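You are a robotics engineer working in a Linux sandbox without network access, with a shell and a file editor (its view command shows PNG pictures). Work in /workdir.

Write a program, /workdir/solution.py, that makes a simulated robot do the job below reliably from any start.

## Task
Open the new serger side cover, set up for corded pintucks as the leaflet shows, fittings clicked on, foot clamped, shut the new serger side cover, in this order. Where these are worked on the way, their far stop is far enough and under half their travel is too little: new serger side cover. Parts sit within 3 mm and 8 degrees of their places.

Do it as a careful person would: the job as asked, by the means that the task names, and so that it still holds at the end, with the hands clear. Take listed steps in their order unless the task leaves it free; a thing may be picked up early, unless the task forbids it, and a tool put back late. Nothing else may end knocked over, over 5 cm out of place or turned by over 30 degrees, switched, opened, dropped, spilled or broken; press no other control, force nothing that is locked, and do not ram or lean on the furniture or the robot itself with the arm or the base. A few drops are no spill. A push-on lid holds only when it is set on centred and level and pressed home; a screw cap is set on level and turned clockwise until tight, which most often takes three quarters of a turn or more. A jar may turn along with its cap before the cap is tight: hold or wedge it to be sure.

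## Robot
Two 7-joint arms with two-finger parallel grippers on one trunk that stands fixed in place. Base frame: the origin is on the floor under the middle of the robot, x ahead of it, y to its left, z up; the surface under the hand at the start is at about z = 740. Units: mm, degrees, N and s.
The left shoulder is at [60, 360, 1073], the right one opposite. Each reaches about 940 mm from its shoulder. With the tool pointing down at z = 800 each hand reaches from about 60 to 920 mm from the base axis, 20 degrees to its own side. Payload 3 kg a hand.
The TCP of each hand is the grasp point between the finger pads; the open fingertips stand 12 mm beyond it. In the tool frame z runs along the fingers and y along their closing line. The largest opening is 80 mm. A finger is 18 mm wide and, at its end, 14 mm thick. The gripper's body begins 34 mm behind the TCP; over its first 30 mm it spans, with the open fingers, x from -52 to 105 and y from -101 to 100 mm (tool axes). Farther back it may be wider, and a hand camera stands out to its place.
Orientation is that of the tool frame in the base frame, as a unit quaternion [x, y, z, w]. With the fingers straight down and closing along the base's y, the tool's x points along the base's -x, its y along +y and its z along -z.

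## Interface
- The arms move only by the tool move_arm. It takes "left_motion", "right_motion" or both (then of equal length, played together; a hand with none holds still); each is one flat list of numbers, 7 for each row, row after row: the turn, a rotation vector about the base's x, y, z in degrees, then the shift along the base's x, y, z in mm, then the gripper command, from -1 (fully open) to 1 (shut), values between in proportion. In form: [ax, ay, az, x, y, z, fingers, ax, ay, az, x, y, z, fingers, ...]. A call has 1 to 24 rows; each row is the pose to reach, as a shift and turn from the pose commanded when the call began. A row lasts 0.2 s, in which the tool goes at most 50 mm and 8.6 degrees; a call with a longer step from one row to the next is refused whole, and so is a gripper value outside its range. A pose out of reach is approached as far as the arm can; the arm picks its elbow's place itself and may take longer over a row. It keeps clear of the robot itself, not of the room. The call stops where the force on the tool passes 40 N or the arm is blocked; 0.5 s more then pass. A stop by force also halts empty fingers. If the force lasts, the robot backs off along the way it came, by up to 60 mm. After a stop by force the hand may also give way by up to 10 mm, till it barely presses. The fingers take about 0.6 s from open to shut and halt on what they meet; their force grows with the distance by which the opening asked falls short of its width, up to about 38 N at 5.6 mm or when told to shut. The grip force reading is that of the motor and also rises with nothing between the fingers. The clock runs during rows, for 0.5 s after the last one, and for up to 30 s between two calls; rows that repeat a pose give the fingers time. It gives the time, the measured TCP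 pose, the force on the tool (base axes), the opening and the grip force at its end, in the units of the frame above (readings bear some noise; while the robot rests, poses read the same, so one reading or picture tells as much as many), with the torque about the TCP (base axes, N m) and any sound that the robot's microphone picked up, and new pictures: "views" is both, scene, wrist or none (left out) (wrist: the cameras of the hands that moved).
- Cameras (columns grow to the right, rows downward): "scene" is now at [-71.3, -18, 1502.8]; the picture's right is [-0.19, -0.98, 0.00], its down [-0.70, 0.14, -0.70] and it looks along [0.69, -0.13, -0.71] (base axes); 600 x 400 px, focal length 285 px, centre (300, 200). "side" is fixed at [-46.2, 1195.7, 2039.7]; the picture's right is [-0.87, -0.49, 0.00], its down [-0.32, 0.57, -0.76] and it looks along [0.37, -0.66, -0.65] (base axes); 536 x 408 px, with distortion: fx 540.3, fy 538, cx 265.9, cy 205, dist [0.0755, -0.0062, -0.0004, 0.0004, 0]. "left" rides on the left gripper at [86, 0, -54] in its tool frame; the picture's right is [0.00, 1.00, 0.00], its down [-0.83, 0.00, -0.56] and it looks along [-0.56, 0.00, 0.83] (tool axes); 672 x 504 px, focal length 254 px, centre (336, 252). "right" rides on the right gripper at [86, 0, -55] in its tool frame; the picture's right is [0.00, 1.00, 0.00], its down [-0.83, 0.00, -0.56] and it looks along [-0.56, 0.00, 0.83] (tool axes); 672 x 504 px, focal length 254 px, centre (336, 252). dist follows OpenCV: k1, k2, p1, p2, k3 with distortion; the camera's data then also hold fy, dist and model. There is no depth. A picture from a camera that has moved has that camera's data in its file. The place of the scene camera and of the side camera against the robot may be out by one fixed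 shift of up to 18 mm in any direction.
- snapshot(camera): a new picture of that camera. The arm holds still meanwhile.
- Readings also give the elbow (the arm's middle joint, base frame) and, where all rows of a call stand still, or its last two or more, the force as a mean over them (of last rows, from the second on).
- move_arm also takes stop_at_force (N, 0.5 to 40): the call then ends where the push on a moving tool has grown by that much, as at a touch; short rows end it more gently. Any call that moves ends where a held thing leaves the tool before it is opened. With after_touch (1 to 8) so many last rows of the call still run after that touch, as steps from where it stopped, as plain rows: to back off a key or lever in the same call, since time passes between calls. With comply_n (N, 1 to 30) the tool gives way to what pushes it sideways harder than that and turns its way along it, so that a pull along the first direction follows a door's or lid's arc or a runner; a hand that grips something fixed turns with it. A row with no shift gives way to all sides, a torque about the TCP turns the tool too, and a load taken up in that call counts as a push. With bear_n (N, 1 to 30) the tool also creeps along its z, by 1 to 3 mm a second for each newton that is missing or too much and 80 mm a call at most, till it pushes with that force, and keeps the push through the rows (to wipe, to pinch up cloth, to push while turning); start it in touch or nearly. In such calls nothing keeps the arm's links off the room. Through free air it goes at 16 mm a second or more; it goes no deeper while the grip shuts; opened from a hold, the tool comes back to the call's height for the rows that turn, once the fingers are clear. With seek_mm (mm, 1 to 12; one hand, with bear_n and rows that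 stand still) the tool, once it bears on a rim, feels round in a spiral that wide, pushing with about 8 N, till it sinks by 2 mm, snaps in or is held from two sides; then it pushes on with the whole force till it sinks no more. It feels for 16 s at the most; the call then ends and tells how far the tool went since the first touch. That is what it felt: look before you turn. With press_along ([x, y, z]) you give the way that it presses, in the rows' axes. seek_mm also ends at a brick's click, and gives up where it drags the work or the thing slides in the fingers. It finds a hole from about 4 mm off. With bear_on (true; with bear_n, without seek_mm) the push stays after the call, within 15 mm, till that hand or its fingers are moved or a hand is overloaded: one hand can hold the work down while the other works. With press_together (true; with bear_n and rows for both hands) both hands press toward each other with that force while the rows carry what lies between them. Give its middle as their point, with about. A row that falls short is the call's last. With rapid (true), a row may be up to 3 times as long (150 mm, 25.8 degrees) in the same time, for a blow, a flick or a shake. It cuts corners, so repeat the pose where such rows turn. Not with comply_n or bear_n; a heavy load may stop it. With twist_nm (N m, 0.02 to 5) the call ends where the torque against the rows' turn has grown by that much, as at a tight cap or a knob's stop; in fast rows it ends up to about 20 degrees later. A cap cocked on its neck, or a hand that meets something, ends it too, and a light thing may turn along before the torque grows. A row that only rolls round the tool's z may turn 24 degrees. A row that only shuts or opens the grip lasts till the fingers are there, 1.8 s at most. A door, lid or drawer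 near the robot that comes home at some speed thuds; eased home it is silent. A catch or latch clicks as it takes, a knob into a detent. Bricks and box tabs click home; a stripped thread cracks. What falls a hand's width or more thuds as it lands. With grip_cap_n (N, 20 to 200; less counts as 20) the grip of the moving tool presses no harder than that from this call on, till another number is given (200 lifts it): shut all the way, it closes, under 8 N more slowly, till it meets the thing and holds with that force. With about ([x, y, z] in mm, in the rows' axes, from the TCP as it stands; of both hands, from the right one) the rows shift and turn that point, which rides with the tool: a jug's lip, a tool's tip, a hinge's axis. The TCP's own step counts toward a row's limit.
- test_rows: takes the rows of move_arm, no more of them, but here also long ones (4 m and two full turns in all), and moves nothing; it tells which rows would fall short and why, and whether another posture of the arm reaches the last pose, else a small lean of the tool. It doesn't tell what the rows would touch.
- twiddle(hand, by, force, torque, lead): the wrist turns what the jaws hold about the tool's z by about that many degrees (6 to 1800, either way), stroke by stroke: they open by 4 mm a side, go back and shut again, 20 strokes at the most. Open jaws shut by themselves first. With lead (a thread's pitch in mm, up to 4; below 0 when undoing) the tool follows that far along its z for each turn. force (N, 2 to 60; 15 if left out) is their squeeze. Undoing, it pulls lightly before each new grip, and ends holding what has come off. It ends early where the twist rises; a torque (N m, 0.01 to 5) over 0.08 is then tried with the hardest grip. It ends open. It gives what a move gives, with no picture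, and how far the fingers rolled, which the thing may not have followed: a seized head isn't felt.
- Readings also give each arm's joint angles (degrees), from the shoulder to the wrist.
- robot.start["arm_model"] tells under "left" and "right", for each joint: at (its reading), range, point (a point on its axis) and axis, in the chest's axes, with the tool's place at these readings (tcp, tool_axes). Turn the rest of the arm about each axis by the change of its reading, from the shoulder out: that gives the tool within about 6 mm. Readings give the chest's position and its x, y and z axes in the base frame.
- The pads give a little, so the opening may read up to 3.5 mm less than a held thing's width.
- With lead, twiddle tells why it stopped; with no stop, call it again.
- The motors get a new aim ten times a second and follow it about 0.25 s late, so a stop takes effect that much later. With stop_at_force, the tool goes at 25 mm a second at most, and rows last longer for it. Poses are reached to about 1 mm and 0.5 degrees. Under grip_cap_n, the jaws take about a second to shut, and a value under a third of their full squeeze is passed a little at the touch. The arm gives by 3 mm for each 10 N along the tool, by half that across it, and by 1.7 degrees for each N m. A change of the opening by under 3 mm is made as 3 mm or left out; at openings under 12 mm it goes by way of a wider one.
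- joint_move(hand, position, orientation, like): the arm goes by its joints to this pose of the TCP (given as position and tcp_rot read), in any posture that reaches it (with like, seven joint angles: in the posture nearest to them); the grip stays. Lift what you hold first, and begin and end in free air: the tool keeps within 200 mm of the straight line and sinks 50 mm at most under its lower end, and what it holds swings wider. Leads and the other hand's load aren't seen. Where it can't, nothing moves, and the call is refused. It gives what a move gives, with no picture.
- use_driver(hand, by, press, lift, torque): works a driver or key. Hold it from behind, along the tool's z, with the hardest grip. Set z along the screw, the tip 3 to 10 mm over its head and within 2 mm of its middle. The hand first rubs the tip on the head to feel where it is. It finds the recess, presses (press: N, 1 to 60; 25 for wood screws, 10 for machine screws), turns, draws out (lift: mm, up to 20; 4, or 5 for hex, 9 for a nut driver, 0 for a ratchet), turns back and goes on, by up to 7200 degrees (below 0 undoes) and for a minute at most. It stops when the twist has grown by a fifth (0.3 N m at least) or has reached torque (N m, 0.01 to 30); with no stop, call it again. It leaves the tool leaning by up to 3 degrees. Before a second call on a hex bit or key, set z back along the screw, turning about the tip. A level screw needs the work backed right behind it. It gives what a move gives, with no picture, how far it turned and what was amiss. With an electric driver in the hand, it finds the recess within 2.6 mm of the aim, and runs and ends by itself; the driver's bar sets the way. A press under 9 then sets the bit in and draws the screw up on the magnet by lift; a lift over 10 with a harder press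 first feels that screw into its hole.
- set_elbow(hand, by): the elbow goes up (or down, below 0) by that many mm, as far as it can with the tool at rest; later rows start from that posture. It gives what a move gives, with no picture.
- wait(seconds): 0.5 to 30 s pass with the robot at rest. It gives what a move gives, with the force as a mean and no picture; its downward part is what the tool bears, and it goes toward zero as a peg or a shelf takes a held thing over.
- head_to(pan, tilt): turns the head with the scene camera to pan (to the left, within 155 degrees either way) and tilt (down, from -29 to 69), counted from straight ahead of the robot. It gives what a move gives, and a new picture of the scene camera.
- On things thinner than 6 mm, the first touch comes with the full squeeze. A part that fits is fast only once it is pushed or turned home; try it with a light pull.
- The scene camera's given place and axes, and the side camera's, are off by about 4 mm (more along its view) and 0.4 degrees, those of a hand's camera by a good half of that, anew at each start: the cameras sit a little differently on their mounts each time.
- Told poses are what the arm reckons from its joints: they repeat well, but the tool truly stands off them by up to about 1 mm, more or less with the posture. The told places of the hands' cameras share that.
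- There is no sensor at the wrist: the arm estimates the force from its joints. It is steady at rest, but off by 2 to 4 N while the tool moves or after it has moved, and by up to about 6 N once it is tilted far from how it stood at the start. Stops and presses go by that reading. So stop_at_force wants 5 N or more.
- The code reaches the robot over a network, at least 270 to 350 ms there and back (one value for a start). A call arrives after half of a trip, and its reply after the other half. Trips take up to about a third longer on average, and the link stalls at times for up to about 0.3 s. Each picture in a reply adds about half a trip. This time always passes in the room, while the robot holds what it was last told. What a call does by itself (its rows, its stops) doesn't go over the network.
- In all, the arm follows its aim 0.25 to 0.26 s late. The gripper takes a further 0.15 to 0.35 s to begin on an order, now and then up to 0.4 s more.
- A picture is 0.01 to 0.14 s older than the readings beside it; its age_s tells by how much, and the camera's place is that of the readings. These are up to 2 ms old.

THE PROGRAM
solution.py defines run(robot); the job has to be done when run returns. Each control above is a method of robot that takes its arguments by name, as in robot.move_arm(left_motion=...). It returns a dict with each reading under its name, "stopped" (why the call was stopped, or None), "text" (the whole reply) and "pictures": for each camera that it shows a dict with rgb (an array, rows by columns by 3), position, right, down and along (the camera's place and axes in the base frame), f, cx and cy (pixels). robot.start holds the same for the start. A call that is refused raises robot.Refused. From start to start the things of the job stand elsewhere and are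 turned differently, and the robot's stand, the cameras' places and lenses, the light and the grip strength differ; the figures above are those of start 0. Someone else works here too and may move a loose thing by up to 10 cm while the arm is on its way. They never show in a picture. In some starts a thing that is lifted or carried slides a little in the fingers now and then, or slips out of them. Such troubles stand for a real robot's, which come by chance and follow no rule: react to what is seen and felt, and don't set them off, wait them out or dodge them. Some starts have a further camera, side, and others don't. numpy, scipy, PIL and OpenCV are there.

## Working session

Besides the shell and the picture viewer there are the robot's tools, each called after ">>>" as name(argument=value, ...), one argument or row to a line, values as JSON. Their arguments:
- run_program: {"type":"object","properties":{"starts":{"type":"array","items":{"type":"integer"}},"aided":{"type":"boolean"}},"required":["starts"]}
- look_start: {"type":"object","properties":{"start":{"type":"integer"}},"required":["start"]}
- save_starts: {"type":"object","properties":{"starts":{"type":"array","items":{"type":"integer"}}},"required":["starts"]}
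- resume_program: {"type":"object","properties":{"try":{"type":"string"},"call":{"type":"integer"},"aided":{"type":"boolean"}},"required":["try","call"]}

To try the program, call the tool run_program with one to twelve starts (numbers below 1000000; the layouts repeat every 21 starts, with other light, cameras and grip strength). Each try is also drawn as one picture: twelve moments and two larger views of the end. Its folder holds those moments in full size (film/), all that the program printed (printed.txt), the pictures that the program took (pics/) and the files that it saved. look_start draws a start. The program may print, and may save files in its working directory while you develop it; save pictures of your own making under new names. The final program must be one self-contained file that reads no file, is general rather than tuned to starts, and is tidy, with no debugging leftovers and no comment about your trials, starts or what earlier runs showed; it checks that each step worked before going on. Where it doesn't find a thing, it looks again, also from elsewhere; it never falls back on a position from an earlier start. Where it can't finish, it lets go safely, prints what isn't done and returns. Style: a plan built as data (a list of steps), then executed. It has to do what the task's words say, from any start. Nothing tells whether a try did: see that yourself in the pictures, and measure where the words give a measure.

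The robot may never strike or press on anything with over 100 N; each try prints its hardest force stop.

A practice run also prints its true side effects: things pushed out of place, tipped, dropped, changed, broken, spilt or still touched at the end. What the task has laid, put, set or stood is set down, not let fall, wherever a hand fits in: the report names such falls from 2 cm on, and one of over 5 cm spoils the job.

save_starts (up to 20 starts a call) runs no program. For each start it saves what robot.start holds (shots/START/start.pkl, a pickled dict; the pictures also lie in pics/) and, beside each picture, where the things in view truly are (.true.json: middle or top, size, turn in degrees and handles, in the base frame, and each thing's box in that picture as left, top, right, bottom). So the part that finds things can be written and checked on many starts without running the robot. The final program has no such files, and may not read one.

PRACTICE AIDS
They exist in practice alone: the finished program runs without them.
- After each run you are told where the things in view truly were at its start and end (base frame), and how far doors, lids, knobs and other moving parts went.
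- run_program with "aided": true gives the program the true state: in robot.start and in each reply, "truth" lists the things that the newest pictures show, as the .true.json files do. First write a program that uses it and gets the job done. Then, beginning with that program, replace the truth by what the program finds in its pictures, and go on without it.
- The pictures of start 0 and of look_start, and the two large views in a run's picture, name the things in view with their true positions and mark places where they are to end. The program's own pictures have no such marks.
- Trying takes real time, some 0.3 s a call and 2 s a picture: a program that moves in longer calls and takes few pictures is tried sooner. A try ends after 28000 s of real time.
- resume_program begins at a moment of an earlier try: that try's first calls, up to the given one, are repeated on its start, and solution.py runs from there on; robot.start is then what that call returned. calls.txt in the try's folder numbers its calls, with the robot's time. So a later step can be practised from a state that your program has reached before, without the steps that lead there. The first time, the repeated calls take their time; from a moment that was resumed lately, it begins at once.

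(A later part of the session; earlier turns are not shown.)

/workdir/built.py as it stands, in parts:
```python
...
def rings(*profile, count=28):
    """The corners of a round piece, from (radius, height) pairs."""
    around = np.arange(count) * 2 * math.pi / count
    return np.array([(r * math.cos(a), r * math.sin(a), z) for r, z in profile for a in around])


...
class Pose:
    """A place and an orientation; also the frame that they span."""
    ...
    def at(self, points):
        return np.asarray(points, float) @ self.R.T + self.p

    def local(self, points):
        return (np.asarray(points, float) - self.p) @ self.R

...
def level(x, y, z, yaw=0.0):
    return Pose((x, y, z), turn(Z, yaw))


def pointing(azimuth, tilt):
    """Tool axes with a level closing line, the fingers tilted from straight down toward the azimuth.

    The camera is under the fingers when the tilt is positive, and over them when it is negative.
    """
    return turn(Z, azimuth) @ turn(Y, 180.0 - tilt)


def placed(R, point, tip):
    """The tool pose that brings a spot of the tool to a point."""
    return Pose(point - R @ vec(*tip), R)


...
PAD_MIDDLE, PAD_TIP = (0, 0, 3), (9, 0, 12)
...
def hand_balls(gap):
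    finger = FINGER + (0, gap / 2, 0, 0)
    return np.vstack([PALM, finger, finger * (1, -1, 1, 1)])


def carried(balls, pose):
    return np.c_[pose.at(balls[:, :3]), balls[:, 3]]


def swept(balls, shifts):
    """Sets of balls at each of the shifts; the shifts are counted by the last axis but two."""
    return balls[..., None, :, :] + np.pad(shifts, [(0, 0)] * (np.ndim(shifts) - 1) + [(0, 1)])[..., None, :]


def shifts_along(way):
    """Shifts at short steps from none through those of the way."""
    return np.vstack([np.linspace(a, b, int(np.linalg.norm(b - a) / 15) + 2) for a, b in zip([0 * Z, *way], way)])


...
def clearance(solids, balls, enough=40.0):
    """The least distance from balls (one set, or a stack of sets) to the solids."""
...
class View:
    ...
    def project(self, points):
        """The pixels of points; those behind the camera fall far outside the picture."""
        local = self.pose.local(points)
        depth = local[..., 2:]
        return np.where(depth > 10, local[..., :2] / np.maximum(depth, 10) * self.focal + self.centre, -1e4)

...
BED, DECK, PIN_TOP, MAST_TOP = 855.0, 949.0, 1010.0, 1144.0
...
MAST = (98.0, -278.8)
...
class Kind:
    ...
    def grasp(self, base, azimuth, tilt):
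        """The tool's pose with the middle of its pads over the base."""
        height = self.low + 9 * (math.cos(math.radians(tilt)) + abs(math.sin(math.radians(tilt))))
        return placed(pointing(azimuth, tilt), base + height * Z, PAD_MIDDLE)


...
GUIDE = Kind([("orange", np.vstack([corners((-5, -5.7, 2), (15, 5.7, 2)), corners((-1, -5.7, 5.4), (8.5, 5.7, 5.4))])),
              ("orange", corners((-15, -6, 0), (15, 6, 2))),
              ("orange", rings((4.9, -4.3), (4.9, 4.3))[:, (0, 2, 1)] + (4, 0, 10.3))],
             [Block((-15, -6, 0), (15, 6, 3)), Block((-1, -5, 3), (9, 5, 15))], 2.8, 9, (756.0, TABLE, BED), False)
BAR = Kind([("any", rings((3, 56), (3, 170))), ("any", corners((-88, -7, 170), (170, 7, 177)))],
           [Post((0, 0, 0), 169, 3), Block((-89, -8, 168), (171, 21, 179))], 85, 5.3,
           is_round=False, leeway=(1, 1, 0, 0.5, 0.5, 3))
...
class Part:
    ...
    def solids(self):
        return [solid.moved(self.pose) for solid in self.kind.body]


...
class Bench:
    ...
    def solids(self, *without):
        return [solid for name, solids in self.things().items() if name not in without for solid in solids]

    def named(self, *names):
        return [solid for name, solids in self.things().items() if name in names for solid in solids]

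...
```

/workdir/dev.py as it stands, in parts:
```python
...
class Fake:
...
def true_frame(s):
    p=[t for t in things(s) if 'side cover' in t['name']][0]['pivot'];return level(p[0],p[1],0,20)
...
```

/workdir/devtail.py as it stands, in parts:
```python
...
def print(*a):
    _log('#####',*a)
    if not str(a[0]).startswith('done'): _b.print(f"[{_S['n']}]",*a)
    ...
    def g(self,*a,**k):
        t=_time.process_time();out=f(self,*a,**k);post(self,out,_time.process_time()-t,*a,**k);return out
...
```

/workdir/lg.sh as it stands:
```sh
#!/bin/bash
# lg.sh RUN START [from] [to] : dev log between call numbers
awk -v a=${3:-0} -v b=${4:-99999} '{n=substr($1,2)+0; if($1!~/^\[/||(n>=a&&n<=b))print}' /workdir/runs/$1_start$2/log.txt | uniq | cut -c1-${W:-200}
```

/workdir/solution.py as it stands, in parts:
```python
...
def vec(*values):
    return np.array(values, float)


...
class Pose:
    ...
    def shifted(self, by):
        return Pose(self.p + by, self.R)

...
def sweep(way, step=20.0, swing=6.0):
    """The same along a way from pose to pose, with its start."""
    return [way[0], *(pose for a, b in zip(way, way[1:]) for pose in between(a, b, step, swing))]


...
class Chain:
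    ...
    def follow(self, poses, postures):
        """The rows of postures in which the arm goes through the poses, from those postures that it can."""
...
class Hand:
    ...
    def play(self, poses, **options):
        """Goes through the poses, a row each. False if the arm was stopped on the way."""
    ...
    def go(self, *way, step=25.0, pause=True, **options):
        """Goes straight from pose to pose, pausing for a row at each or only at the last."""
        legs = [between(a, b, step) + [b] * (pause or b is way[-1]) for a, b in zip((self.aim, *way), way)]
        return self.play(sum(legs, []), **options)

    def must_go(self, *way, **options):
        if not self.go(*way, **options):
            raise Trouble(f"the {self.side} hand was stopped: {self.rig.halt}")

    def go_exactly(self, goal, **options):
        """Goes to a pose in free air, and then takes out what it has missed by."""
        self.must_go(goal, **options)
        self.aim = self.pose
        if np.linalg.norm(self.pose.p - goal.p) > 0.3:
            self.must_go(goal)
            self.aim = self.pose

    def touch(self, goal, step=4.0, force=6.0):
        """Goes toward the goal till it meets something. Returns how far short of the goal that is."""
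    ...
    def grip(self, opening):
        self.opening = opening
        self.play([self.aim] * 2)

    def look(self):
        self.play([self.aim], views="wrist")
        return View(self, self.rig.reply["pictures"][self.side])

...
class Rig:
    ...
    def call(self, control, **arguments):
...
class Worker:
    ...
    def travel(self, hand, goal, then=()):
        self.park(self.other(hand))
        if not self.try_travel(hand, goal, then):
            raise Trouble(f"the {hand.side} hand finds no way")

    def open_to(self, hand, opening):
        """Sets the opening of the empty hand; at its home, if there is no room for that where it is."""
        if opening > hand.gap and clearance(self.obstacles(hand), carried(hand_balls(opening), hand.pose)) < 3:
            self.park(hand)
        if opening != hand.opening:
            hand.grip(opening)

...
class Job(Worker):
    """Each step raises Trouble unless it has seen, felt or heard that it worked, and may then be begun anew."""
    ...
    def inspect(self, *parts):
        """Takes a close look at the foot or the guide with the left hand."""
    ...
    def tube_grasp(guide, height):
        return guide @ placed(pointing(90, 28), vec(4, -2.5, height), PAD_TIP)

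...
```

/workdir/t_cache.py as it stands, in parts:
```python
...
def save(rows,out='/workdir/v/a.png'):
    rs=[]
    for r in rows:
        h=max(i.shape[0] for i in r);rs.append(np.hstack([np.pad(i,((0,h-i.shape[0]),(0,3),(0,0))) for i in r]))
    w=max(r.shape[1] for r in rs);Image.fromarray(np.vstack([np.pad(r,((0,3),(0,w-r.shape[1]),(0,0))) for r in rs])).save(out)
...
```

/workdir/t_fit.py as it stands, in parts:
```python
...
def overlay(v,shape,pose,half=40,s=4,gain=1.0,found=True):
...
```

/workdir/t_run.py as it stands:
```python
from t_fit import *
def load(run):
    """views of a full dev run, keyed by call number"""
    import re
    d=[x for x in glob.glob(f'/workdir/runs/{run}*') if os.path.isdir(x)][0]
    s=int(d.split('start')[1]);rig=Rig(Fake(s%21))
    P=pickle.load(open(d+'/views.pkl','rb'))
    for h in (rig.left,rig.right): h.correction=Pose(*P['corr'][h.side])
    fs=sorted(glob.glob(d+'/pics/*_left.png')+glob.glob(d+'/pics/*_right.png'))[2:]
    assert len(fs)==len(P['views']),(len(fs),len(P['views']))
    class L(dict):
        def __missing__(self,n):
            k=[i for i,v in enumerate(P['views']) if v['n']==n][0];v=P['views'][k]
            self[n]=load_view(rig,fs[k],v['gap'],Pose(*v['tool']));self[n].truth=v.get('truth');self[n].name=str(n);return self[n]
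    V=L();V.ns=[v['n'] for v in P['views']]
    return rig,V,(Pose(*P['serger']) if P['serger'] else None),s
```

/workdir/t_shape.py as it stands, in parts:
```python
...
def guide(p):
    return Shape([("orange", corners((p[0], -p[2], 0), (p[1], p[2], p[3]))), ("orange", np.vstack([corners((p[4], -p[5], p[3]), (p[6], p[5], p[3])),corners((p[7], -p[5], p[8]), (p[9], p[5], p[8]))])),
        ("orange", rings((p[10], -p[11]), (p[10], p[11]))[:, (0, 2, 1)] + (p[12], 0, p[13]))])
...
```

```bash
cd /workdir && ./lg.sh 033 0 455 530 | grep -v "ROUTE" | cut -c1-200 | head -40; echo; ./lg.sh 033 1 325 436 | grep -v "ROUTE\|az -10 tilt 8\|look left" | cut -c1-200 | head -70
```

```text
[455 t953]   grip (0,) 39.9
[461 t966]   look right [54.5, -342.7, 1059.8] az -70 tilt -60 gap 39.9
[464 t974]   call move_arm right [55.2, -342.1, 988.7] F [0.7, -0.9, 2.8] gap 39.9 [] stopped in row 19 (right hand): the force on the tool changed by as much as was asked; the 
[464 t974]   touch short 3.0 [55.2, -342.1, 988.7]
[464 t974]   set_down height -0.1
[465 t976]   grip (53,) 52.8
[467 t979]   look right [54.9, -342.1, 1059.6] az -70 tilt -60 gap 52.8
[467 t979]   measure confirm reel True [55.2, -340.0, 949.0] yaw -20.0 lean 0.0 by [0.6, -0.0, 0.0] [0.87]
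[467 t979] ##### done: put the cord reel on the front pin
[467 t979]   move cap [('right', 10, 55, 12, [[0.0, 0.0, 160.0]], 85, 11, 'pin 3', 0.0)] 0s
[468 t981]   grip (31,) 30.8
[472 t989]   look right [-135.7, -356.0, 902.5] az 55 tilt 10 gap 30.8
[474 t992]   look right [-135.9, -356.1, 812.8] az 55 tilt 10 gap 30.8
[474 t992]   measure approach cap True [-134.5, -354.2, 740.0] yaw -20.0 lean 0.0 by [0.0, 1.8, 0.0] [0.99]
[474 t992]   measure approach cap True [-134.7, -354.3, 740.0] yaw -20.0 lean 0.0 by [-0.1, -0.2, 0.0] [1.0, 0.96]
[475 t995]   touch short 0.3 [-135.4, -354.7, 757.5]
[476 t997]   grip (0,) 19.4
[481 t1008]   look right [54.0, -340.4, 1037.3] az 85 tilt 10 gap 19.4
[484 t1013]   call move_arm right [54.2, -339.8, 1004.2] F [0.4, 0.5, 1.5] gap 19.4 [] stopped in row 10 (right hand): the force on the tool changed by as much as was asked; the 
[484 t1013]   touch short 4.8 [54.2, -339.8, 1004.2]
[484 t1013]   set_down height 1.7
[489 t1021]   call move_arm right [54.3, -339.3, 1003.1] F [-6.5, 1.3, 20.4] gap 19.4 ['heard: snap']  
[490 t1022]   press True [54.3, -339.3, 1003.1]
[491 t1024]   grip (31,) 31.2
[493 t1027]   look right [54.2, -339.0, 1057.8] az 85 tilt 10 gap 31.2
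[493 t1027]   measure confirm cap True [55.0, -338.3, 985.0] yaw -20.0 lean 0.0 by [-0.2, 1.5, 0.0] [0.92]
[493 t1027] ##### done: click the cap on over the reel
[493 t1027]   move bar [('right', -78, -90, 12, [[0.0, 0.0, 75.0]], 105, 12, 'mast', 0.0)] 0s
[494 t1029]   grip (26,) 26.2
[498 t1037]   look right [108.0, -500.2, 952.1] az -90 tilt -78 gap 26.2
[500 t1040]   look right [108.0, -500.4, 861.9] az -90 tilt -78 gap 26.2
[500 t1040]   measure approach bar True [134.4, -425.4, 750.0] yaw -18.3 lean 0.5 by [-1.2, 2.7, 0.0] [0.91]
[500 t1040]   measure approach bar True [134.2, -425.4, 750.0] yaw -17.5 lean 0.9 by [-0.2, -0.1, 0.0] [0.92, 0.78]
[501 t1044]   touch short 0.5 [132.8, -428.1, 846.7]
[502 t1046]   grip (0,) 4.9
[505 t1051] ##### trouble: stand the thread bar in the mast: joint_move was refused: it found no way there; nothing moved
[509 t1060]   touch short 2.1 [134.0, -427.4, 845.3]
[509 t1060]   set_down height -1.6
[510 t1062]   call move_arm right [134.0, -427.7, 844.5] F [-1.2, -1.0, 0.9] gap 26.2 ['heard: thud']  
[510 t1062]   grip (26,) 26.2

[325 t680]   touch short 0.4 [-74.6, -415.1, 757.2]
[326 t682]   grip (0,) 19.1
[331 t692]   look right [54.1, -340.0, 1037.7] az 85 tilt 10 gap 19.1
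[334 t697]   call move_arm right [54.2, -340.0, 1003.6] F [-0.6, 1.4, 1.1] gap 19.1 [] stopped in row 10 (right hand): the force on the tool changed by as much as was asked; the 
[334 t697]   touch short 4.4 [54.2, -340.0, 1003.6]
[334 t697]   set_down height 1.4
[339 t705]   call move_arm right [54.3, -339.9, 1002.3] F [-5.2, -0.6, 19.5] gap 19.1 ['heard: snap']  
[340 t706]   press True [54.4, -339.9, 1002.3]
[341 t708]   grip (31,) 31.0
[343 t711]   look right [54.7, -339.7, 1057.1] az 85 tilt 10 gap 31.0
[343 t711]   measure confirm cap True [55.3, -338.8, 985.0] yaw -20.2 lean 0.0 by [0.2, 1.2, 0.0] [0.89]
[343 t711] ##### done: click the cap on over the reel
[343 t711]   move bar [('right', -70, 225, 11, [[0.0, 0.0, 75.0]], 105, 12, 'mast', 0.0)] 1s
[344 t713]   grip (26,) 25.9
[348 t721]   look right [194.5, -538.5, 963.4] az 225 tilt -70 gap 25.9
[352 t727]   look right [194.5, -538.6, 873.3] az 225 tilt -70 gap 25.9
[352 t727]   measure approach bar False [261.8, -508.1, 750.0] yaw 5.7 lean 0.4 by [0.0, 0.0, 0.0] [0.31]
[352 t727] ##### trouble: stand the thread bar in the mast: the bar isn't where it was
[353 t729]   grip (80.0,) 79.9
[369 t759]   grip (80.0,) 79.9
[373 t766]   look right [-260.8, -458.5, 1220.0] az 5 tilt 8 gap 79.9
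[375 t770]   look right [-217.5, -197.1, 1199.6] az -5 tilt 22 gap 79.9
[378 t776]   look right [-20.4, -472.0, 1220.0] az -30 tilt -20 gap 79.9
[380 t779]   look right [-242.3, -784.3, 1199.9] az -20 tilt 10 gap 79.9
[383 t785]   look right [-141.6, -683.6, 1199.8] az 60 tilt 10 gap 79.9
[385 t788]   look right [-25.2, -599.0, 1199.7] az 105 tilt -8 gap 79.9
[385 t788]   find bar True [182.3, -506.8, 750.0] yaw -2.0 lean 0.8 2.3s
[385 t788]   move bar [('right', -78, -110, 12, [[0.0, 0.0, 75.0]], 105, 12, 'mast', 0.0)] 0s
[386 t792]   grip (26,) 25.6
[390 t801]   look right [132.9, -565.1, 952.3] az -110 tilt -78 gap 25.6
[392 t803]   look right [133.1, -565.0, 862.1] az -110 tilt -78 gap 25.6
[392 t803]   measure approach bar True [185.4, -504.2, 750.0] yaw -3.5 lean 0.3 by [2.1, 3.5, 0.0] [0.81]
[392 t803]   measure approach bar True [186.1, -502.7, 750.0] yaw -3.7 lean 0.5 by [0.1, 1.6, 0.0] [0.46, 0.82]
[393 t808]   touch short 1.0 [183.8, -505.6, 845.6]
[394 t810]   grip (0,) 5.4
[399 t821]   look right [98.0, -275.7, 1258.1] az 105 tilt -78 gap 5.4
[402 t826]   call move_arm right [98.1, -274.6, 1237.8] F [2.3, 0.8, -1.1] gap 5.4 [] stopped in row 7 (right hand): the force on the tool changed by as much as was asked; the  
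[403 t828]   call move_arm right [98.0, -274.5, 1237.8] F [3.7, 1.7, -1.6] gap 5.4 [] stopped in row 2 (right hand): the force on the tool changed by as much as was asked; the  
[403 t828]   touch short 36.1 [98.0, -274.5, 1237.8]
[403 t828]   set_down height 33.1
[404 t850]   call move_arm right [92.9, -271.8, 1157.3] F [0.6, 1.1, -2.9] gap 5.0 []  ['the right tool went since the first touch: [-5.5, 0.9, -80.4]']
[404 t850]   JOINTS right 2 [37.0, 33.0, -0.0, 68.0, -73.0, 108.0, -74.0] -> [36.0, 34.0, -0.0, 75.0, -70.0, 106.0, -68.0] model [37.0, 33.0, -0.0, 68.0, -73.0, 108.0, -74.0]
[405 t854]   touch short 0.5 [93.1, -272.2, 1202.0]
[405 t854]   feel_in height -2.7
[406 t856]   call move_arm right [93.0, -272.3, 1202.0] F [1.9, 1.2, -2.3] gap 25.9 ['heard: thud, thud']  
[406 t856]   grip (26,) 25.9
[407 t858]   call move_arm right [97.9, -218.0, 1213.4] F [1.6, 0.5, -1.9] gap 25.9 ['heard: thud']  
[407 t858] ##### done: stand the thread bar in the mast
[412 t868]   look right [46.0, -419.8, 1236.3] az 90 tilt 78 gap 25.9
[414 t871]   look right [11.3, -401.0, 1236.0] az 75 tilt 78 gap 25.9
[417 t876]   look right [-17.3, -374.8, 1236.3] az 60 tilt 78 gap 25.9
[419 t879]   look right [-37.8, -341.9, 1236.6] az 45 tilt 78 gap 25.9
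[422 t883]   look right [-49.9, -304.8, 1236.4] az 30 tilt 78 gap 25.9
[424 t886]   look right [-51.5, -265.4, 1236.7] az 15 tilt 78 gap 25.9
[430 t899]   look right [-42.4, -227.2, 1236.3] az -0 tilt 78 gap 25.9
[432 t902]   look right [-24.8, -192.8, 1236.7] az -15 tilt 78 gap 25.9
[434 t905]   look right [1.5, -163.9, 1236.0] az -30 tilt 78 gap 25.9
[434 t905] ##### trouble: turn the bar's long arm to the left and click it home: the thread bar isn't to be seen in the mast
[436 t907]   look right [1.5, -163.9, 1236.0] az -30 tilt 78 gap 25.9
```

```bash
cd /workdir && export OMP_NUM_THREADS=1 && ./lg.sh 033 0 258 300 | grep -v "ROUTE\|  look\|grip (\|  plan" | cut -c1-170 | head; cat > /tmp/a.py <<'E'
import sys;sys.path.insert(0,'/workdir')
from t_run import *
rows=[]
for run,ns in (('033_start0',(498,500)),('033_start1',(392,399))):
    rig,V,F,s=load(run)
    rows.append([cv2.resize(V[n].raw,(560,420)) for n in ns])
save(rows)
E
python /tmp/a.py
```

```text
[289 t594]   find guide False None 7.6s
[289 t594]   find guide True [228.8, 348.3, 756.0] yaw -77.5 lean 0.0 3.6s
[294 t615]   measure inspect guide False [228.8, 348.3, 756.0] yaw -77.5 lean 0.0 by [0.0, 0.0, 0.0] [0.09]
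[294 t615]   find guide True [228.8, 345.3, 740.0] yaw -79.2 lean 0.0 1.1s
[300 t628]   call move_arm left [229.4, 342.0, 761.1] F [1.1, 0.7, -0.8] gap 13.7 [] stopped in row 8 (left hand): the force on the tool changed by as much as was asked; 
[300 t628]   touch short 3.9 [229.4, 342.0, 761.1]
  File "solution.py", line 2031, in run
    try: _run(robot)
         ~~~~^^^^^^^
  File "solution.py", line 1951, in run
```

View /workdir/v/a.png

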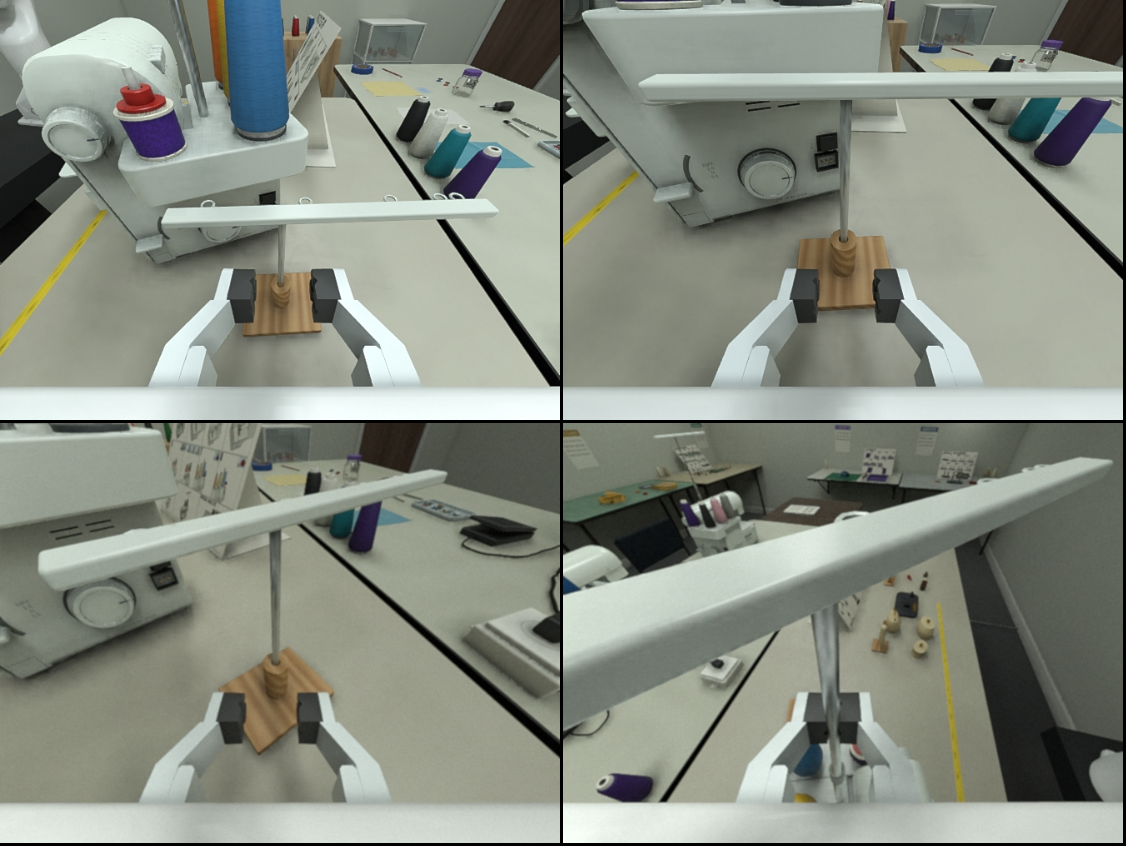

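```bash
cd /workdir && export OMP_NUM_THREADS=1 && cat > /tmp/a.py <<'E'
import sys;sys.path.insert(0,'/workdir')
from t_run import *
rig,V,F,s=load('033_start1')
v=V[399];P=pickle.load(open('runs/033_start1/views.pkl','rb'));h=[x for x in P['views'] if x['n']==399][0]['hold']
H=Pose(h[1],h[2]);print(np.round(H.p,1),np.round(H.R[:,2],3), np.round(F.local((v.tool@H).p),1))
x0,y0,x1,y1,k=270,190,380,470,3
im=cv2.resize(np.uint8(np.clip(v.raw/v.white*200,0,255))[y0:y1,x0:x1],None,fx=k,fy=k,interpolation=cv2.INTER_CUBIC)
im2=im.copy()
def dots(pts,c):
    for p in v.project(pts): cv2.circle(im2,(int((p[0]-x0+.5)*k),int((p[1]-y0+.5)*k)),1,c,-1)
dots((v.tool@H).at(np.outer(np.arange(0,171,10),Z)),(255,0,0))
dots(F.at(rings((6.5,1144))+(*MAST,0)),(0,255,0))
dots(v.tool.at([(9,0,9),(9,0,-6),(-9,0,-6)]),(255,255,0))
v=V[392];B=F@level(186.1,-502.7,750,-3.7)
o=overlay(v,BAR.shape,B,140,3)
save([[im,im2,o]])
E
python /tmp/a.py
```

```text
[-92.8  -0.   23.6] [ 0.977  0.007 -0.213] [  97.4 -279.2 1162.4]
```

View /workdir/v/a.png

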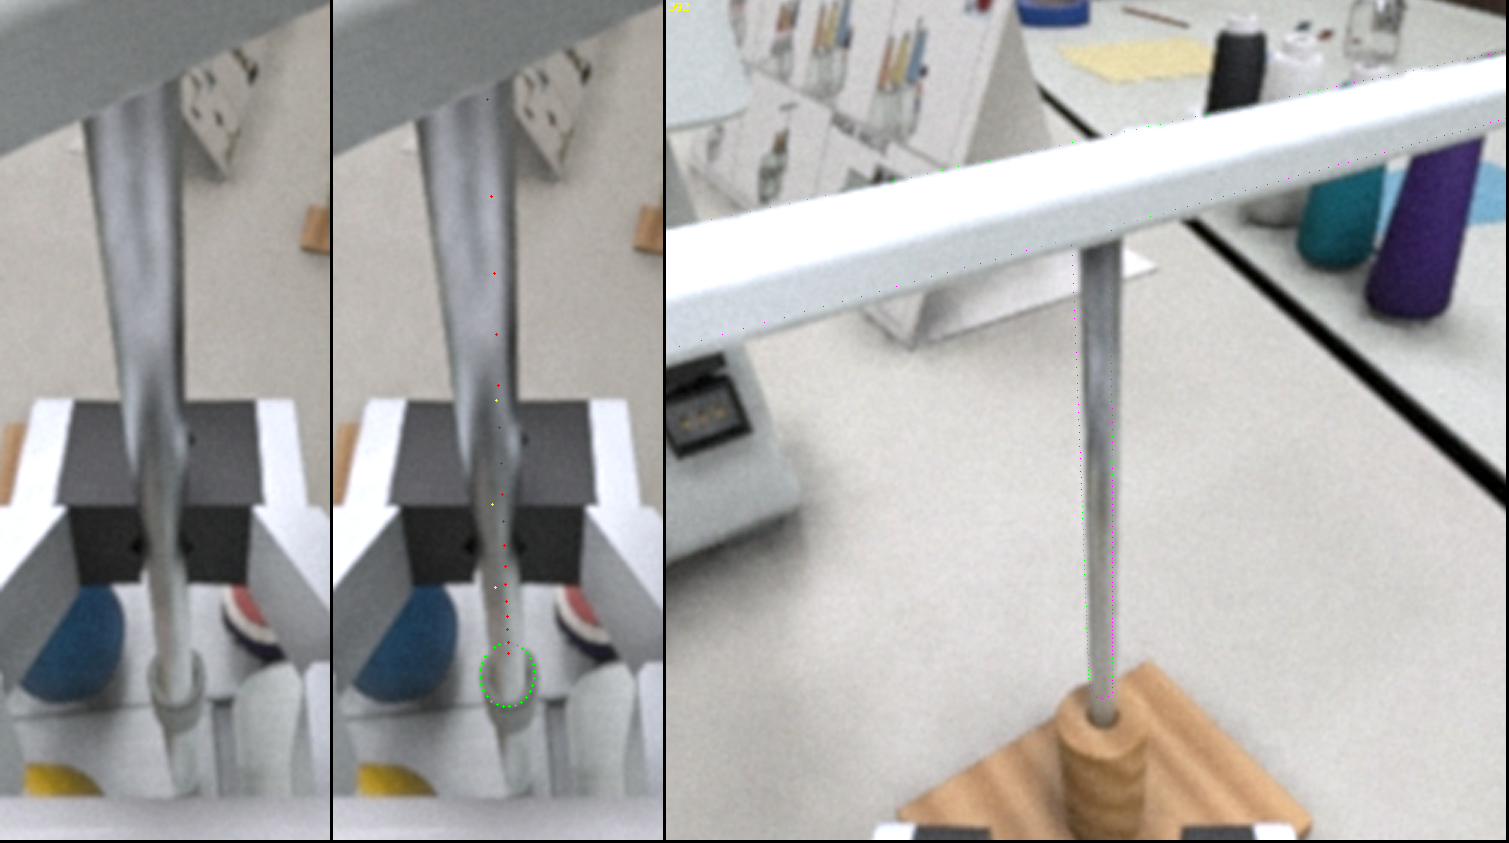

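```bash
cd /workdir && export OMP_NUM_THREADS=1 && python - <<'E'
import pickle,numpy as np
P=pickle.load(open('runs/033_start0/views.pkl','rb'))
open('exp/state033.py','w').write(f'''
def restore(job):
    job.bench.serger=job.bench.plate=Pose({P['serger'][0].tolist()},{P['serger'][1].tolist()})
    job.bench.cover=55.0
    job.left.correction=Pose({P['corr']['left'][0].tolist()},{P['corr']['left'][1].tolist()})
    job.right.correction=Pose({P['corr']['right'][0].tolist()},{P['corr']['right'][1].tolist()})
''')
S=pickle.load(open('shots/0/start.pkl','rb'))
open('exp/state033.py','a').write(f"ARM={S['arm_model']!r}\n")
E
cat > exp/g1.py <<'E'
def run(robot):
    if 'arm_model' not in robot.start: robot.start['arm_model']=ARM
    job=Job(robot);restore(job);hand=job.left;guide=job.parts['guide'];F=job.bench.serger
    guide.pose=F@level(-60.5,260.1,740,-99.3)
    for name,lift,cap in (('full',0.3,200),('cap20',0.3,20),('full hi',1.0,200),('cap20 hi',1.0,20)):
        job.inspect(guide)
        pose=job.tube_grasp(guide.pose,6.4);job.open_to(hand,14);job.travel(hand,pose.shifted(25*Z),[pose])
        hand.go_exactly(pose.shifted(11*Z),step=8);hand.must_go(pose.shifted(3*Z),step=4);hand.touch(pose.shifted(-4*Z),0.7,5)
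        h=6.4+hand.pose.p[2]-pose.p[2];g=job.tube_grasp(guide.pose,h+lift);hand.go(g)
        z0=hand.pose.p[2]-pose.p[2]+6.4
        hand.opening=0;hand.play([hand.aim]*6,grip_cap_n=cap)
        print(name,'touch',round(h,1),'at',round(z0,1),'gap',hand.gap,'F',hand.force,job.rig.reply['left_grip_force'],job.rig.halt)
        hand.go(g.shifted(12*Z),step=6);hand.look();gaps=[]
        for k in range(4):
            for d in (vec(30,20,6),vec(0,0,0)):
                p=g.shifted(12*Z+d);q=hand.chain.follow(sweep([hand.pose,p]),hand.joints)[0,-1]
                job.rig.call('joint_move',hand='left',position=p.p.tolist(),like=q.tolist(),orientation=Rotation.from_matrix(p.R).as_quat().tolist());hand.aim=p
            job.rig.call('wait',seconds=4);hand.look();gaps.append(hand.gap)
            if hand.gap<3: break
        print('  gaps',gaps,'n',_S['n'])
        if hand.gap>3: hand.touch(g.shifted(-3*Z),2);print('  down',round(hand.pose.p[2]-g.p[2],1))
        hand.grip(20);hand.go(g.shifted(30*Z))
E
cat src/*.py devtail.py exp/state033.py exp/g1.py > solution.py
```

```text
(no output)
```

>>> resume_program(
  try="033_start0",
  call=165,
)

```text
start 0: the program ran to its end; ended at 652 s after 146 calls; force stops 0; side effects: none; picture: runs/034_start0/film.png
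truly, at the start (base frame, mm): new serger side cover middle [479.0, 31.0, 809.0], turned to -0.0 degrees (shut 0.0, open 55.0); corded tuck foot middle [593.0, 250.0, 764.0], turned -81.0 degrees; cone holder middle [605.0, -250.0, 762.0], turned -110.0 degrees; serger cone middle [760.0, -444.0, 796.0], turned -95.0 degrees; cone holder middle [587.0, -406.0, 762.0], turned -95.0 degrees; serger cone middle [675.0, -543.0, 796.0], turned -88.0 degrees; cone holder middle [547.0, -521.0, 762.0], turned -95.0 degrees; serger cone middle [663.0, -399.0, 796.0], turned -106.0 degrees; cord reel middle [394.0, -301.0, 758.0], turned -106.0 degrees; pintuck guide middle [605.0, 200.0, 763.0], turned -81.0 degrees; reel cap middle [512.0, -310.0, 746.0], turned -103.0 degrees; thread bar middle [830.0, -279.0, 840.0], turned -177.0 degrees; new serger stitch length dial middle [622.0, -233.0, 962.0], turned to 90.0 degrees (shut 0.0, open 180.0); new serger hem selector middle [571.0, -182.0, 964.0], slid to -0.0 (shut 0.0, open 14.0); new serger presser foot lever middle [491.0, 98.0, 912.0], turned to 0.0 degrees (shut 0.0, open 50.0); new serger speed slider middle [526.0, -50.0, 959.0], slid to 0.0 (shut 0.0, open 20.0)
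truly, at the end (base frame, mm): new serger side cover middle [461.0, 79.0, 806.0], turned to 55.0 degrees (shut 0.0, open 55.0); corded tuck foot middle [514.0, -6.0, 859.0], turned -71.0 degrees; cone holder middle [605.0, -250.0, 762.0], turned -110.0 degrees; serger cone middle [760.0, -444.0, 796.0], turned -95.0 degrees; cone holder middle [587.0, -406.0, 762.0], turned -95.0 degrees; serger cone middle [675.0, -543.0, 796.0], turned -88.0 degrees; cone holder middle [547.0, -521.0, 762.0], turned -95.0 degrees; serger cone middle [663.0, -399.0, 796.0], turned -106.0 degrees; cord reel middle [394.0, -301.0, 758.0], turned -106.0 degrees; pintuck guide middle [369.0, 297.0, 747.0], turned -79.0 degrees; reel cap middle [512.0, -310.0, 746.0], turned -103.0 degrees; thread bar middle [830.0, -279.0, 840.0], turned -177.0 degrees; attachment rest middle [596.0, 222.0, 750.0], turned -81.0 degrees; new serger presser foot lever middle [496.0, 100.0, 900.0], turned to 50.0 degrees (shut 0.0, open 50.0); new serger feed dog middle [514.0, -6.0, 850.0], slid to 0.0 (shut 0.0, open 5.0); new serger needle bar middle [515.0, -6.0, 891.0], slid to -0.0 (shut 0.0, open 14.0)
truly, parts that move: new serger side cover turns from 0 (shut) to 55 (open) degrees: -0 at the start, -0 to 55 on the way, 55 at the end; new serger stitch length dial turns from 0 (shut) to 180 (open) degrees: 90 at the start, 90 to 90 on the way, 90 at the end; new serger hem selector slides from 0 (shut) to 14 (open) mm: -0 at the start, -0 to -0 on the way, -0 at the end; new serger presser foot lever turns from 0 (shut) to 50 (open) degrees: 0 at the start, 0 to 50 on the way, 50 at the end; new serger speed slider slides from 0 (shut) to 20 (open) mm: 0 at the start, 0 to 0 on the way, 0 at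 the end; new serger threading door turns from 0 (shut) to 85 (open) degrees: -0 at the start, -0 to -0 on the way, -0 at the end; new serger needle bar slides from 0 (shut) to 14 (open) mm: -0 at the start, -0 to -0 on the way, -0 at the end; new serger presser bar slides from 0 (shut) to 7 (open) mm: 0 at the start, 0 to 6.5 on the way, 6.5 at the end
[12] full touch 5.7 at 5.7 gap 9.5 F [1.3 0.6 2.1] 38.3 None
[30]   gaps [9.5, 9.5, 9.5, 9.5] n 30
[31]   down 0.8
[50] cap20 touch 5.7 at 5.9 gap 9.9 F [ 0.1 -0.8  2.8] 20.2 None
[68]   gaps [9.9, 9.9, 9.9, 0.0] n 68
[87] full hi touch 5.8 at 6.1 gap 9.5 F [0.2 0.5 1.4] 37.9 None
[105]   gaps [9.5, 9.5, 9.5, 9.5] n 105
[106]   down -0.1
[125] cap20 hi touch 6.1 at 7.0 gap 9.9 F [ 0.5  0.1 -1.1] 17.9 None
[143]   gaps [9.9, 9.9, 9.9, 9.9] n 143
[144]   down -0.1
```

```bash
cd /workdir && export OMP_NUM_THREADS=1 && grep -v "  look\|grip (" runs/034_start0/log.txt | grep "left the tool\|measure" | cut -c1-170; cat > /tmp/a.py <<'E'
import glob,cv2,numpy as np,sys
sys.path.insert(0,'/workdir')
from t_cache import save
from PIL import Image
fs=sorted(glob.glob('/workdir/runs/034_start0/pics/*_left.png'))[-24:]
rows=[[cv2.resize(np.array(Image.open(f).convert('RGB'))[295:360,286:386],None,fx=2.4,fy=2.4,interpolation=cv2.INTER_CUBIC) for f in fs[k*6+1:k*6+6]] for k in range(4)]
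save(rows)
E
python /tmp/a.py
```

```text
[2 t354]   measure inspect guide True [-60.4, 260.4, 740.0] yaw -99.6 lean 0.0 by [0.0, 0.4, 0.0] [1.0]
[39 t430]   measure inspect guide True [-60.5, 260.6, 740.0] yaw -99.8 lean 0.0 by [-0.2, 0.1, 0.0] [0.99]
[68 t489]   call move_arm left [-61.9, 256.7, 772.7] F [1.1, 0.2, -0.6] gap 0.0 [] stopped in row 1 (left hand): the held thing left the tool; the commanded pose is now t
[76 t505]   measure inspect guide True [-60.9, 265.2, 740.0] yaw -99.1 lean 0.0 by [-1.9, 4.2, 0.0] [1.0]
[114 t586]   measure inspect guide True [-61.4, 264.7, 740.0] yaw -99.1 lean 0.0 by [-0.3, -0.7, 0.0] [1.0]
```

View /workdir/v/a.png

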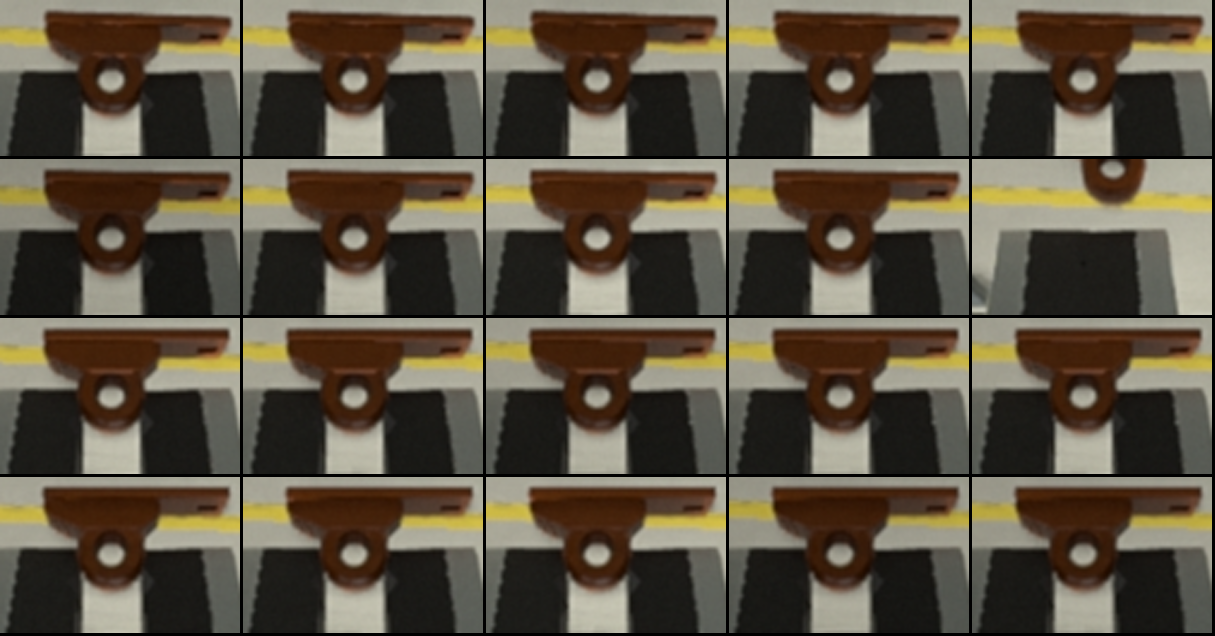

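```bash
cd /workdir && for r in 032_start0 033_start0 033_start1; do echo $r; grep "set_down\|SLID\|  move \|confirm" runs/$r/log.txt | sed -e 's/measure confirm//' -e 's/yaw.*by/by/' | cut -c1-110 | awk '{ if ($3=="move") printf "\n%s %s %s %s %s ", $1,$4,$5,$6,$7; else {$1="";$2=""; printf "|%s", $0}}'; echo; done; sed -n 60,70p runs/034_start0/calls.txt | head -0; grep -n "" runs/034_start0/calls.txt | sed -n 228,235p
```

```text
032_start0
|  set_down height 3.5|  set_down height 0.1|  guide True [-60.2, 259.9, 740.0] by [-0.2, -0.1, 0.0] [0.96]|  set_down height 1.0
[177 holder 1 [('right', 10, 
[188 holder 1 [('right', 10, |  set_down height -0.3|  holder 1 True [152.9, -258.6, 949.0] by [-0.2, 0.2, 0.0] [0.91]
[208 holder 2 [('right', 0, |  set_down height 5.1|  holder 2 True [153.6, -186.0, 949.0] by [0.3, 0.9, 0.0] [0.91]
[231 holder 3 [('right', 40, |  set_down height -0.1|  holder 3 True [147.3, -334.4, 949.0] by [-0.6, 0.5, 0.0] [0.82]
[257 yellow cone [('right', 0, 
[260 yellow cone [('right', 0, 
[297 yellow cone [('right', 0, 
[334 yellow cone [('right', 0, 
[371 yellow cone [('right', 0, 
033_start0
|  set_down height 2.6|  set_down height 0.0|  guide True [-60.2, 259.5, 740.0] by [0.0, -0.5, 0.0] [0.97]|  set_down height -1.4|  set_down height 1.1
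[323 holder 1 [('right', 10, |  set_down height -0.1|  holder 1 True [152.7, -258.7, 949.0] by [-0.3, 0.0, 0.0] [0.92]
[349 holder 2 [('right', 0, |  set_down height -0.1|  holder 2 True [152.6, -186.6, 949.0] by [-0.4, -0.0, 0.0] [0.92]
[368 holder 3 [('right', 40, |  set_down height 0.5|  holder 3 True [147.2, -334.4, 949.0] by [-0.7, 0.4, 0.0] [0.79]
[393 yellow cone [('right', 0, |  set_down height -0.4|  yellow cone True [153.3, -258.8, 953.0] by [0.3, 0.1, 0.0] [0.99]
[410 orange cone [('right', 0, |  set_down height 2.8|  orange cone True [153.1, -186.3, 953.0] by [-0.1, 0.4, 0.0] [0.99]
[429 blue cone [('right', 0, |  set_down height 0.3|  blue cone True [147.8, -335.6, 953.0] by [0.3, -0.5, 0.0] [0.99]
[446 reel [('right', -60, 90, |  set_down height -0.1|  reel True [55.2, -340.0, 949.0] by [0.6, -0.0, 0.0] [0.87]
[467 cap [('right', 10, 55, |  set_down height 1.7|  cap True [55.0, -338.3, 985.0] by [-0.2, 1.5, 0.0] [0.92]
[493 bar [('right', -78, -90, |  set_down height -1.6
[511 bar [('right', -78, -90, 
033_start1
|  set_down height 2.3|  set_down height -0.4|  guide True [-39.8, 279.4, 740.0] by [0.4, -0.5, 0.0] [0.92]|  set_down height 2.4
[169 holder 1 [('right', 10, |  set_down height -0.4|  holder 1 True [152.1, -258.5, 949.0] by [-0.9, -0.0, 0.0] [0.92]
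[196 holder 2 [('right', 0, |  set_down height -0.3|  holder 2 True [153.2, -187.2, 949.0] by [0.4, -0.4, 0.0] [0.88]
[217 holder 3 [('right', 0, |  set_down height 0.4|  holder 3 True [147.4, -335.4, 949.0] by [-0.1, -0.5, 0.0] [0.92]
[236 yellow cone [('right', 0, |  set_down height 0.1|  yellow cone True [153.2, -258.8, 953.0] by [0.2, 0.0, 0.0] [0.98]
[256 orange cone [('right', 0, |  set_down height -0.4|  orange cone True [153.1, -186.3, 953.0] by [-0.0, 0.4, 0.0] [0.97]
[278 blue cone [('right', 40, |  set_down height 0.0|  blue cone True [147.6, -335.0, 953.0] by [-0.1, -0.0, 0.0] [0.92]
[297 reel [('right', -60, -10, |  set_down height 1.1|  reel True [54.6, -339.9, 949.0] by [-0.1, -0.1, 0.0] [0.88]
[317 cap [('right', 10, 55, |  set_down height 1.4|  cap True [55.3, -338.8, 985.0] by [0.2, 1.2, 0.0] [0.89]
[343 bar [('right', -70, 225, 
[385 bar [('right', -78, -110, |  set_down height 33.1
228:228 479.8 s wait
229:229 480.8 s move_arm
230:230 482.2 s joint_move
231:231 483.4 s joint_move
232:232 488.2 s wait
233:233 489.0 s move_arm
234:234 490.9 s move_arm
235:235 492.2 s move_arm
```

```bash
cd /workdir && cat t_fixed.py | head -40; sed -n 1,30p t_choose.py
```

```text
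from t_run import *
job=Job(Fake(0));b=job.bench
seen=set()
def best(h,way,gap,*without):
    S=b.solids(*without);h.gap=h.opening=gap
    Q=h.postures_for(S,way);r=h.hand_room(b.solids('bed','cover top','table',*without),way).min()
    return f'{Q[0][0]:5.2f}/{Q[0][1]:2.0f}/{r:2.0f}' if Q else '     --    '
for s in range(21):
    F=true_frame(s)
    if tuple(F.p) in seen: continue
    seen.add(tuple(F.p));b.serger=F;b.cover=0;L=[];l,r=job.left,job.right
    for t in (14,22,30):
        g=F@level(*FOOT_READY,-90)@placed(pointing(90,t),vec(0,-8,-2.5),PAD_TIP)
        L.append(f'lay{t} '+best(l,[g.shifted(F.R@vec(-15,0,20)),g],28))
    arc=[job.cover_grasp(a) for a in np.linspace(-5,58,10)]
    L.append('cov '+best(l,[arc[0].backed(45),*arc,arc[-1].backed(45)],56,*COVER_BODY))
    b.cover=55
    L.append('lev '+best(l,[job.lever_push(0,12).shifted(35*F.R[:,1]),job.lever_push(0),job.lever_push(60)],0,'lever'))
    for t in (12,20,28):
        g=F@level(*GUIDE_SEAT,-90)@placed(pointing(90,t),vec(4,-2.5,6.4),PAD_TIP)
        L.append(f'gui{t} '+best(l,[g.shifted(25*Z),g],16))
    L.append('R '+best(r,[g.shifted(25*Z),g],16))
    print(s,F.p[:2],' '.join(L))
from t_fit import *
import time,built
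def bench_of(s):
    b=Bench();b.serger=true_frame(s);n={'holder':0,'cone':0}
    f=f'v/bench_{s}.pkl'
    if os.path.exists(f): o=pickle.load(open(f,'rb'));b.clutter,b.bare=o.clutter,o.bare;T=[(k,p.pose) for k,p in o.parts.items() if 'cone' in k]
    else:
        b.bare=np.full(grid(*REACH,10).shape[:2],100.);b.bare[:int((b.serger.p[0]-165-REACH[0][0])/10)+3]=0;T=None
    for k,p in truth(s):
        if k=='holder': n[k]+=1;k=f'holder {n[k]}'
        if k=='cone': n[k]+=1;k=('orange','yellow','blue')[n[k]-1]+' cone'
        b.parts[k].pose=p
        if k=='stand': b.parts['bar'].pose=p.shifted(10*Z)
    for k,p in T or []: b.parts[k].pose=p
    return b
H=('holder 1','holder 2','holder 3')
JOBS=[(H,1,DECK),(H,0,DECK),(H,2,DECK),(('yellow cone',),1,DECK+4),(('orange cone',),0,DECK+4),(('blue cone',),2,DECK+4),(('reel',),3,DECK),(('cap',),3,DECK+36),(('bar',),None,None)]
if __name__=='__main__':
  for s in map(int,sys.argv[1:]):
    rig=Rig(Fake(s));b=bench_of(s);b.cover=55;line=[];t0=time.time()
    for names,pin,h in JOBS:
      for rep in range(5):
        parts=[b.parts[n] for n in names if b.parts[n].loose]
        tgt=b.seat(pin,h) if h else Spot(b.serger@level(*MAST,MAST_TOP-35),('mast',),47)
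        try: part,legs=Chooser(b,(rig.right,rig.left)).next_move(parts,tgt)
        except Trouble as t: line.append(f'!!{names[0][:3]}{pin}');part=parts[0];legs=[]
        if legs: line.append(f"{'ASIDE-'*(part not in parts)}{part.name[:3]}{pin if h else ''}:"+'+'.join(f"{a.hand.side[0].upper()}{tilt_of(a.pose.R):.0f}({a.score:.0f}{'s'*(len(a.loaded)>1)},{c.score:.0f}){'^%d'%c.spot.short if c.spot.short else ''}" for a,c in legs).replace('(12,12)',''))
        if part in parts: part.pose,part.loose=tgt.pose,False;break
        part.pose=legs[-1][1].spot.pose
    print(s,' '.join(line),f'{time.time()-t0:.0f}s',flush=True)
```

```bash
cd /workdir && export OMP_NUM_THREADS=1 && cat > t_stage.py <<'E'
from t_run import *
job=Job(Fake(0));b=job.bench;b.serger=F=true_frame(0)
def face(G,side,tilt): return GUIDE.grasp(G.at((3.5,0,0)),G.yaw+side,tilt)
b.cover=0
S=b.solids('bed','cover top','table')
for a in (30,35,40,45,50,-35,-40,-45,-50):
  for u,v in ((-112,-110),(-112,-135)):
    G=F@level(u,v,BED,-90+a);out=[]
    side=0 if a>0 else 180   # guide x points to -v+a: a>0 -> comes from the front left
    for t in (20,30,40,50):
        for sg in (1,-1):
            g=face(G,side+(0 if sg>0 else 180),sg*t)
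            out.append(f"{sg*t}:{clearance(S,swept(carried(hand_balls(22),g),shifts_along([25*Z]))).min():.0f}/{clearance(b.named('bed','cover top'),carried(hand_balls(22),g)):.0f}")
    for t in (28,36):
        g=G@placed(pointing(90,t),vec(4,-2.5,6.4),PAD_TIP)
        out.append(f"tube{t}:{clearance(S,swept(carried(hand_balls(14),g),shifts_along([25*Z]))).min():.0f}")
    print(a,u,v,' '.join(out))
E
python t_stage.py
```

```text
30 -112 -110 20:-12/4 -20:-12/4 30:-11/4 -30:-11/4 40:-10/4 -40:-11/4 50:-6/4 -50:-7/4 tube28:26 tube36:33
30 -112 -135 20:-10/4 -20:-10/4 30:-9/4 -30:-9/4 40:-7/4 -40:-8/4 50:-3/4 -50:-4/4 tube28:25 tube36:30
35 -112 -110 20:-11/4 -20:-12/4 30:-9/4 -30:-9/4 40:-4/4 -40:-5/4 50:-0/4 -50:-1/4 tube28:18 tube36:25
35 -112 -135 20:-8/4 -20:-9/4 30:-6/4 -30:-6/4 40:-1/4 -40:-2/4 50:2/4 -50:1/4 tube28:18 tube36:25
40 -112 -110 20:-8/4 -20:-9/4 30:-3/4 -30:-4/4 40:2/4 -40:1/4 50:6/4 -50:6/4 tube28:11 tube36:17
40 -112 -135 20:-5/4 -20:-6/4 30:-0/4 -30:-1/4 40:4/4 -40:3/4 50:6/4 -50:6/4 tube28:11 tube36:17
45 -112 -110 20:-3/4 -20:-3/4 30:3/4 -30:2/4 40:8/4 -40:8/4 50:13/4 -50:13/4 tube28:4 tube36:10
45 -112 -135 20:0/4 -20:-0/4 30:5/4 -30:4/4 40:8/4 -40:8/4 50:13/4 -50:13/4 tube28:4 tube36:10
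50 -112 -110 20:3/4 -20:3/4 30:10/4 -30:9/4 40:15/4 -40:15/4 50:21/4 -50:20/4 tube28:-2 tube36:3
50 -112 -135 20:5/4 -20:4/4 30:10/4 -30:9/4 40:15/4 -40:15/4 50:21/4 -50:20/4 tube28:-2 tube36:3
-35 -112 -110 20:0/4 -20:1/4 30:0/4 -30:1/4 40:3/4 -40:4/4 50:7/4 -50:8/4 tube28:19 tube36:26
-35 -112 -135 20:-6/4 -20:-5/4 30:-1/4 -30:-1/4 40:3/4 -40:4/4 50:7/4 -50:8/4 tube28:19 tube36:26
-40 -112 -110 20:2/4 -20:3/4 30:5/4 -30:5/4 40:10/4 -40:10/4 50:14/4 -50:15/4 tube28:13 tube36:19
-40 -112 -135 20:-1/4 -20:0/4 30:5/4 -30:5/4 40:10/4 -40:10/4 50:14/4 -50:15/4 tube28:13 tube36:19
-45 -112 -110 20:6/4 -20:6/4 30:11/4 -30:12/4 40:17/4 -40:17/4 50:22/4 -50:22/4 tube28:6 tube36:12
-45 -112 -135 20:6/4 -20:6/4 30:11/4 -30:12/4 40:17/4 -40:17/4 50:22/4 -50:22/4 tube28:9 tube36:12
-50 -112 -110 20:12/4 -20:7/4 30:18/4 -30:19/4 40:24/4 -40:25/4 50:29/4 -50:30/4 tube28:0 tube36:6
-50 -112 -135 20:12/4 -20:6/4 30:18/4 -30:15/4 40:24/4 -40:25/4 50:29/4 -50:30/4 tube28:3 tube36:8
```

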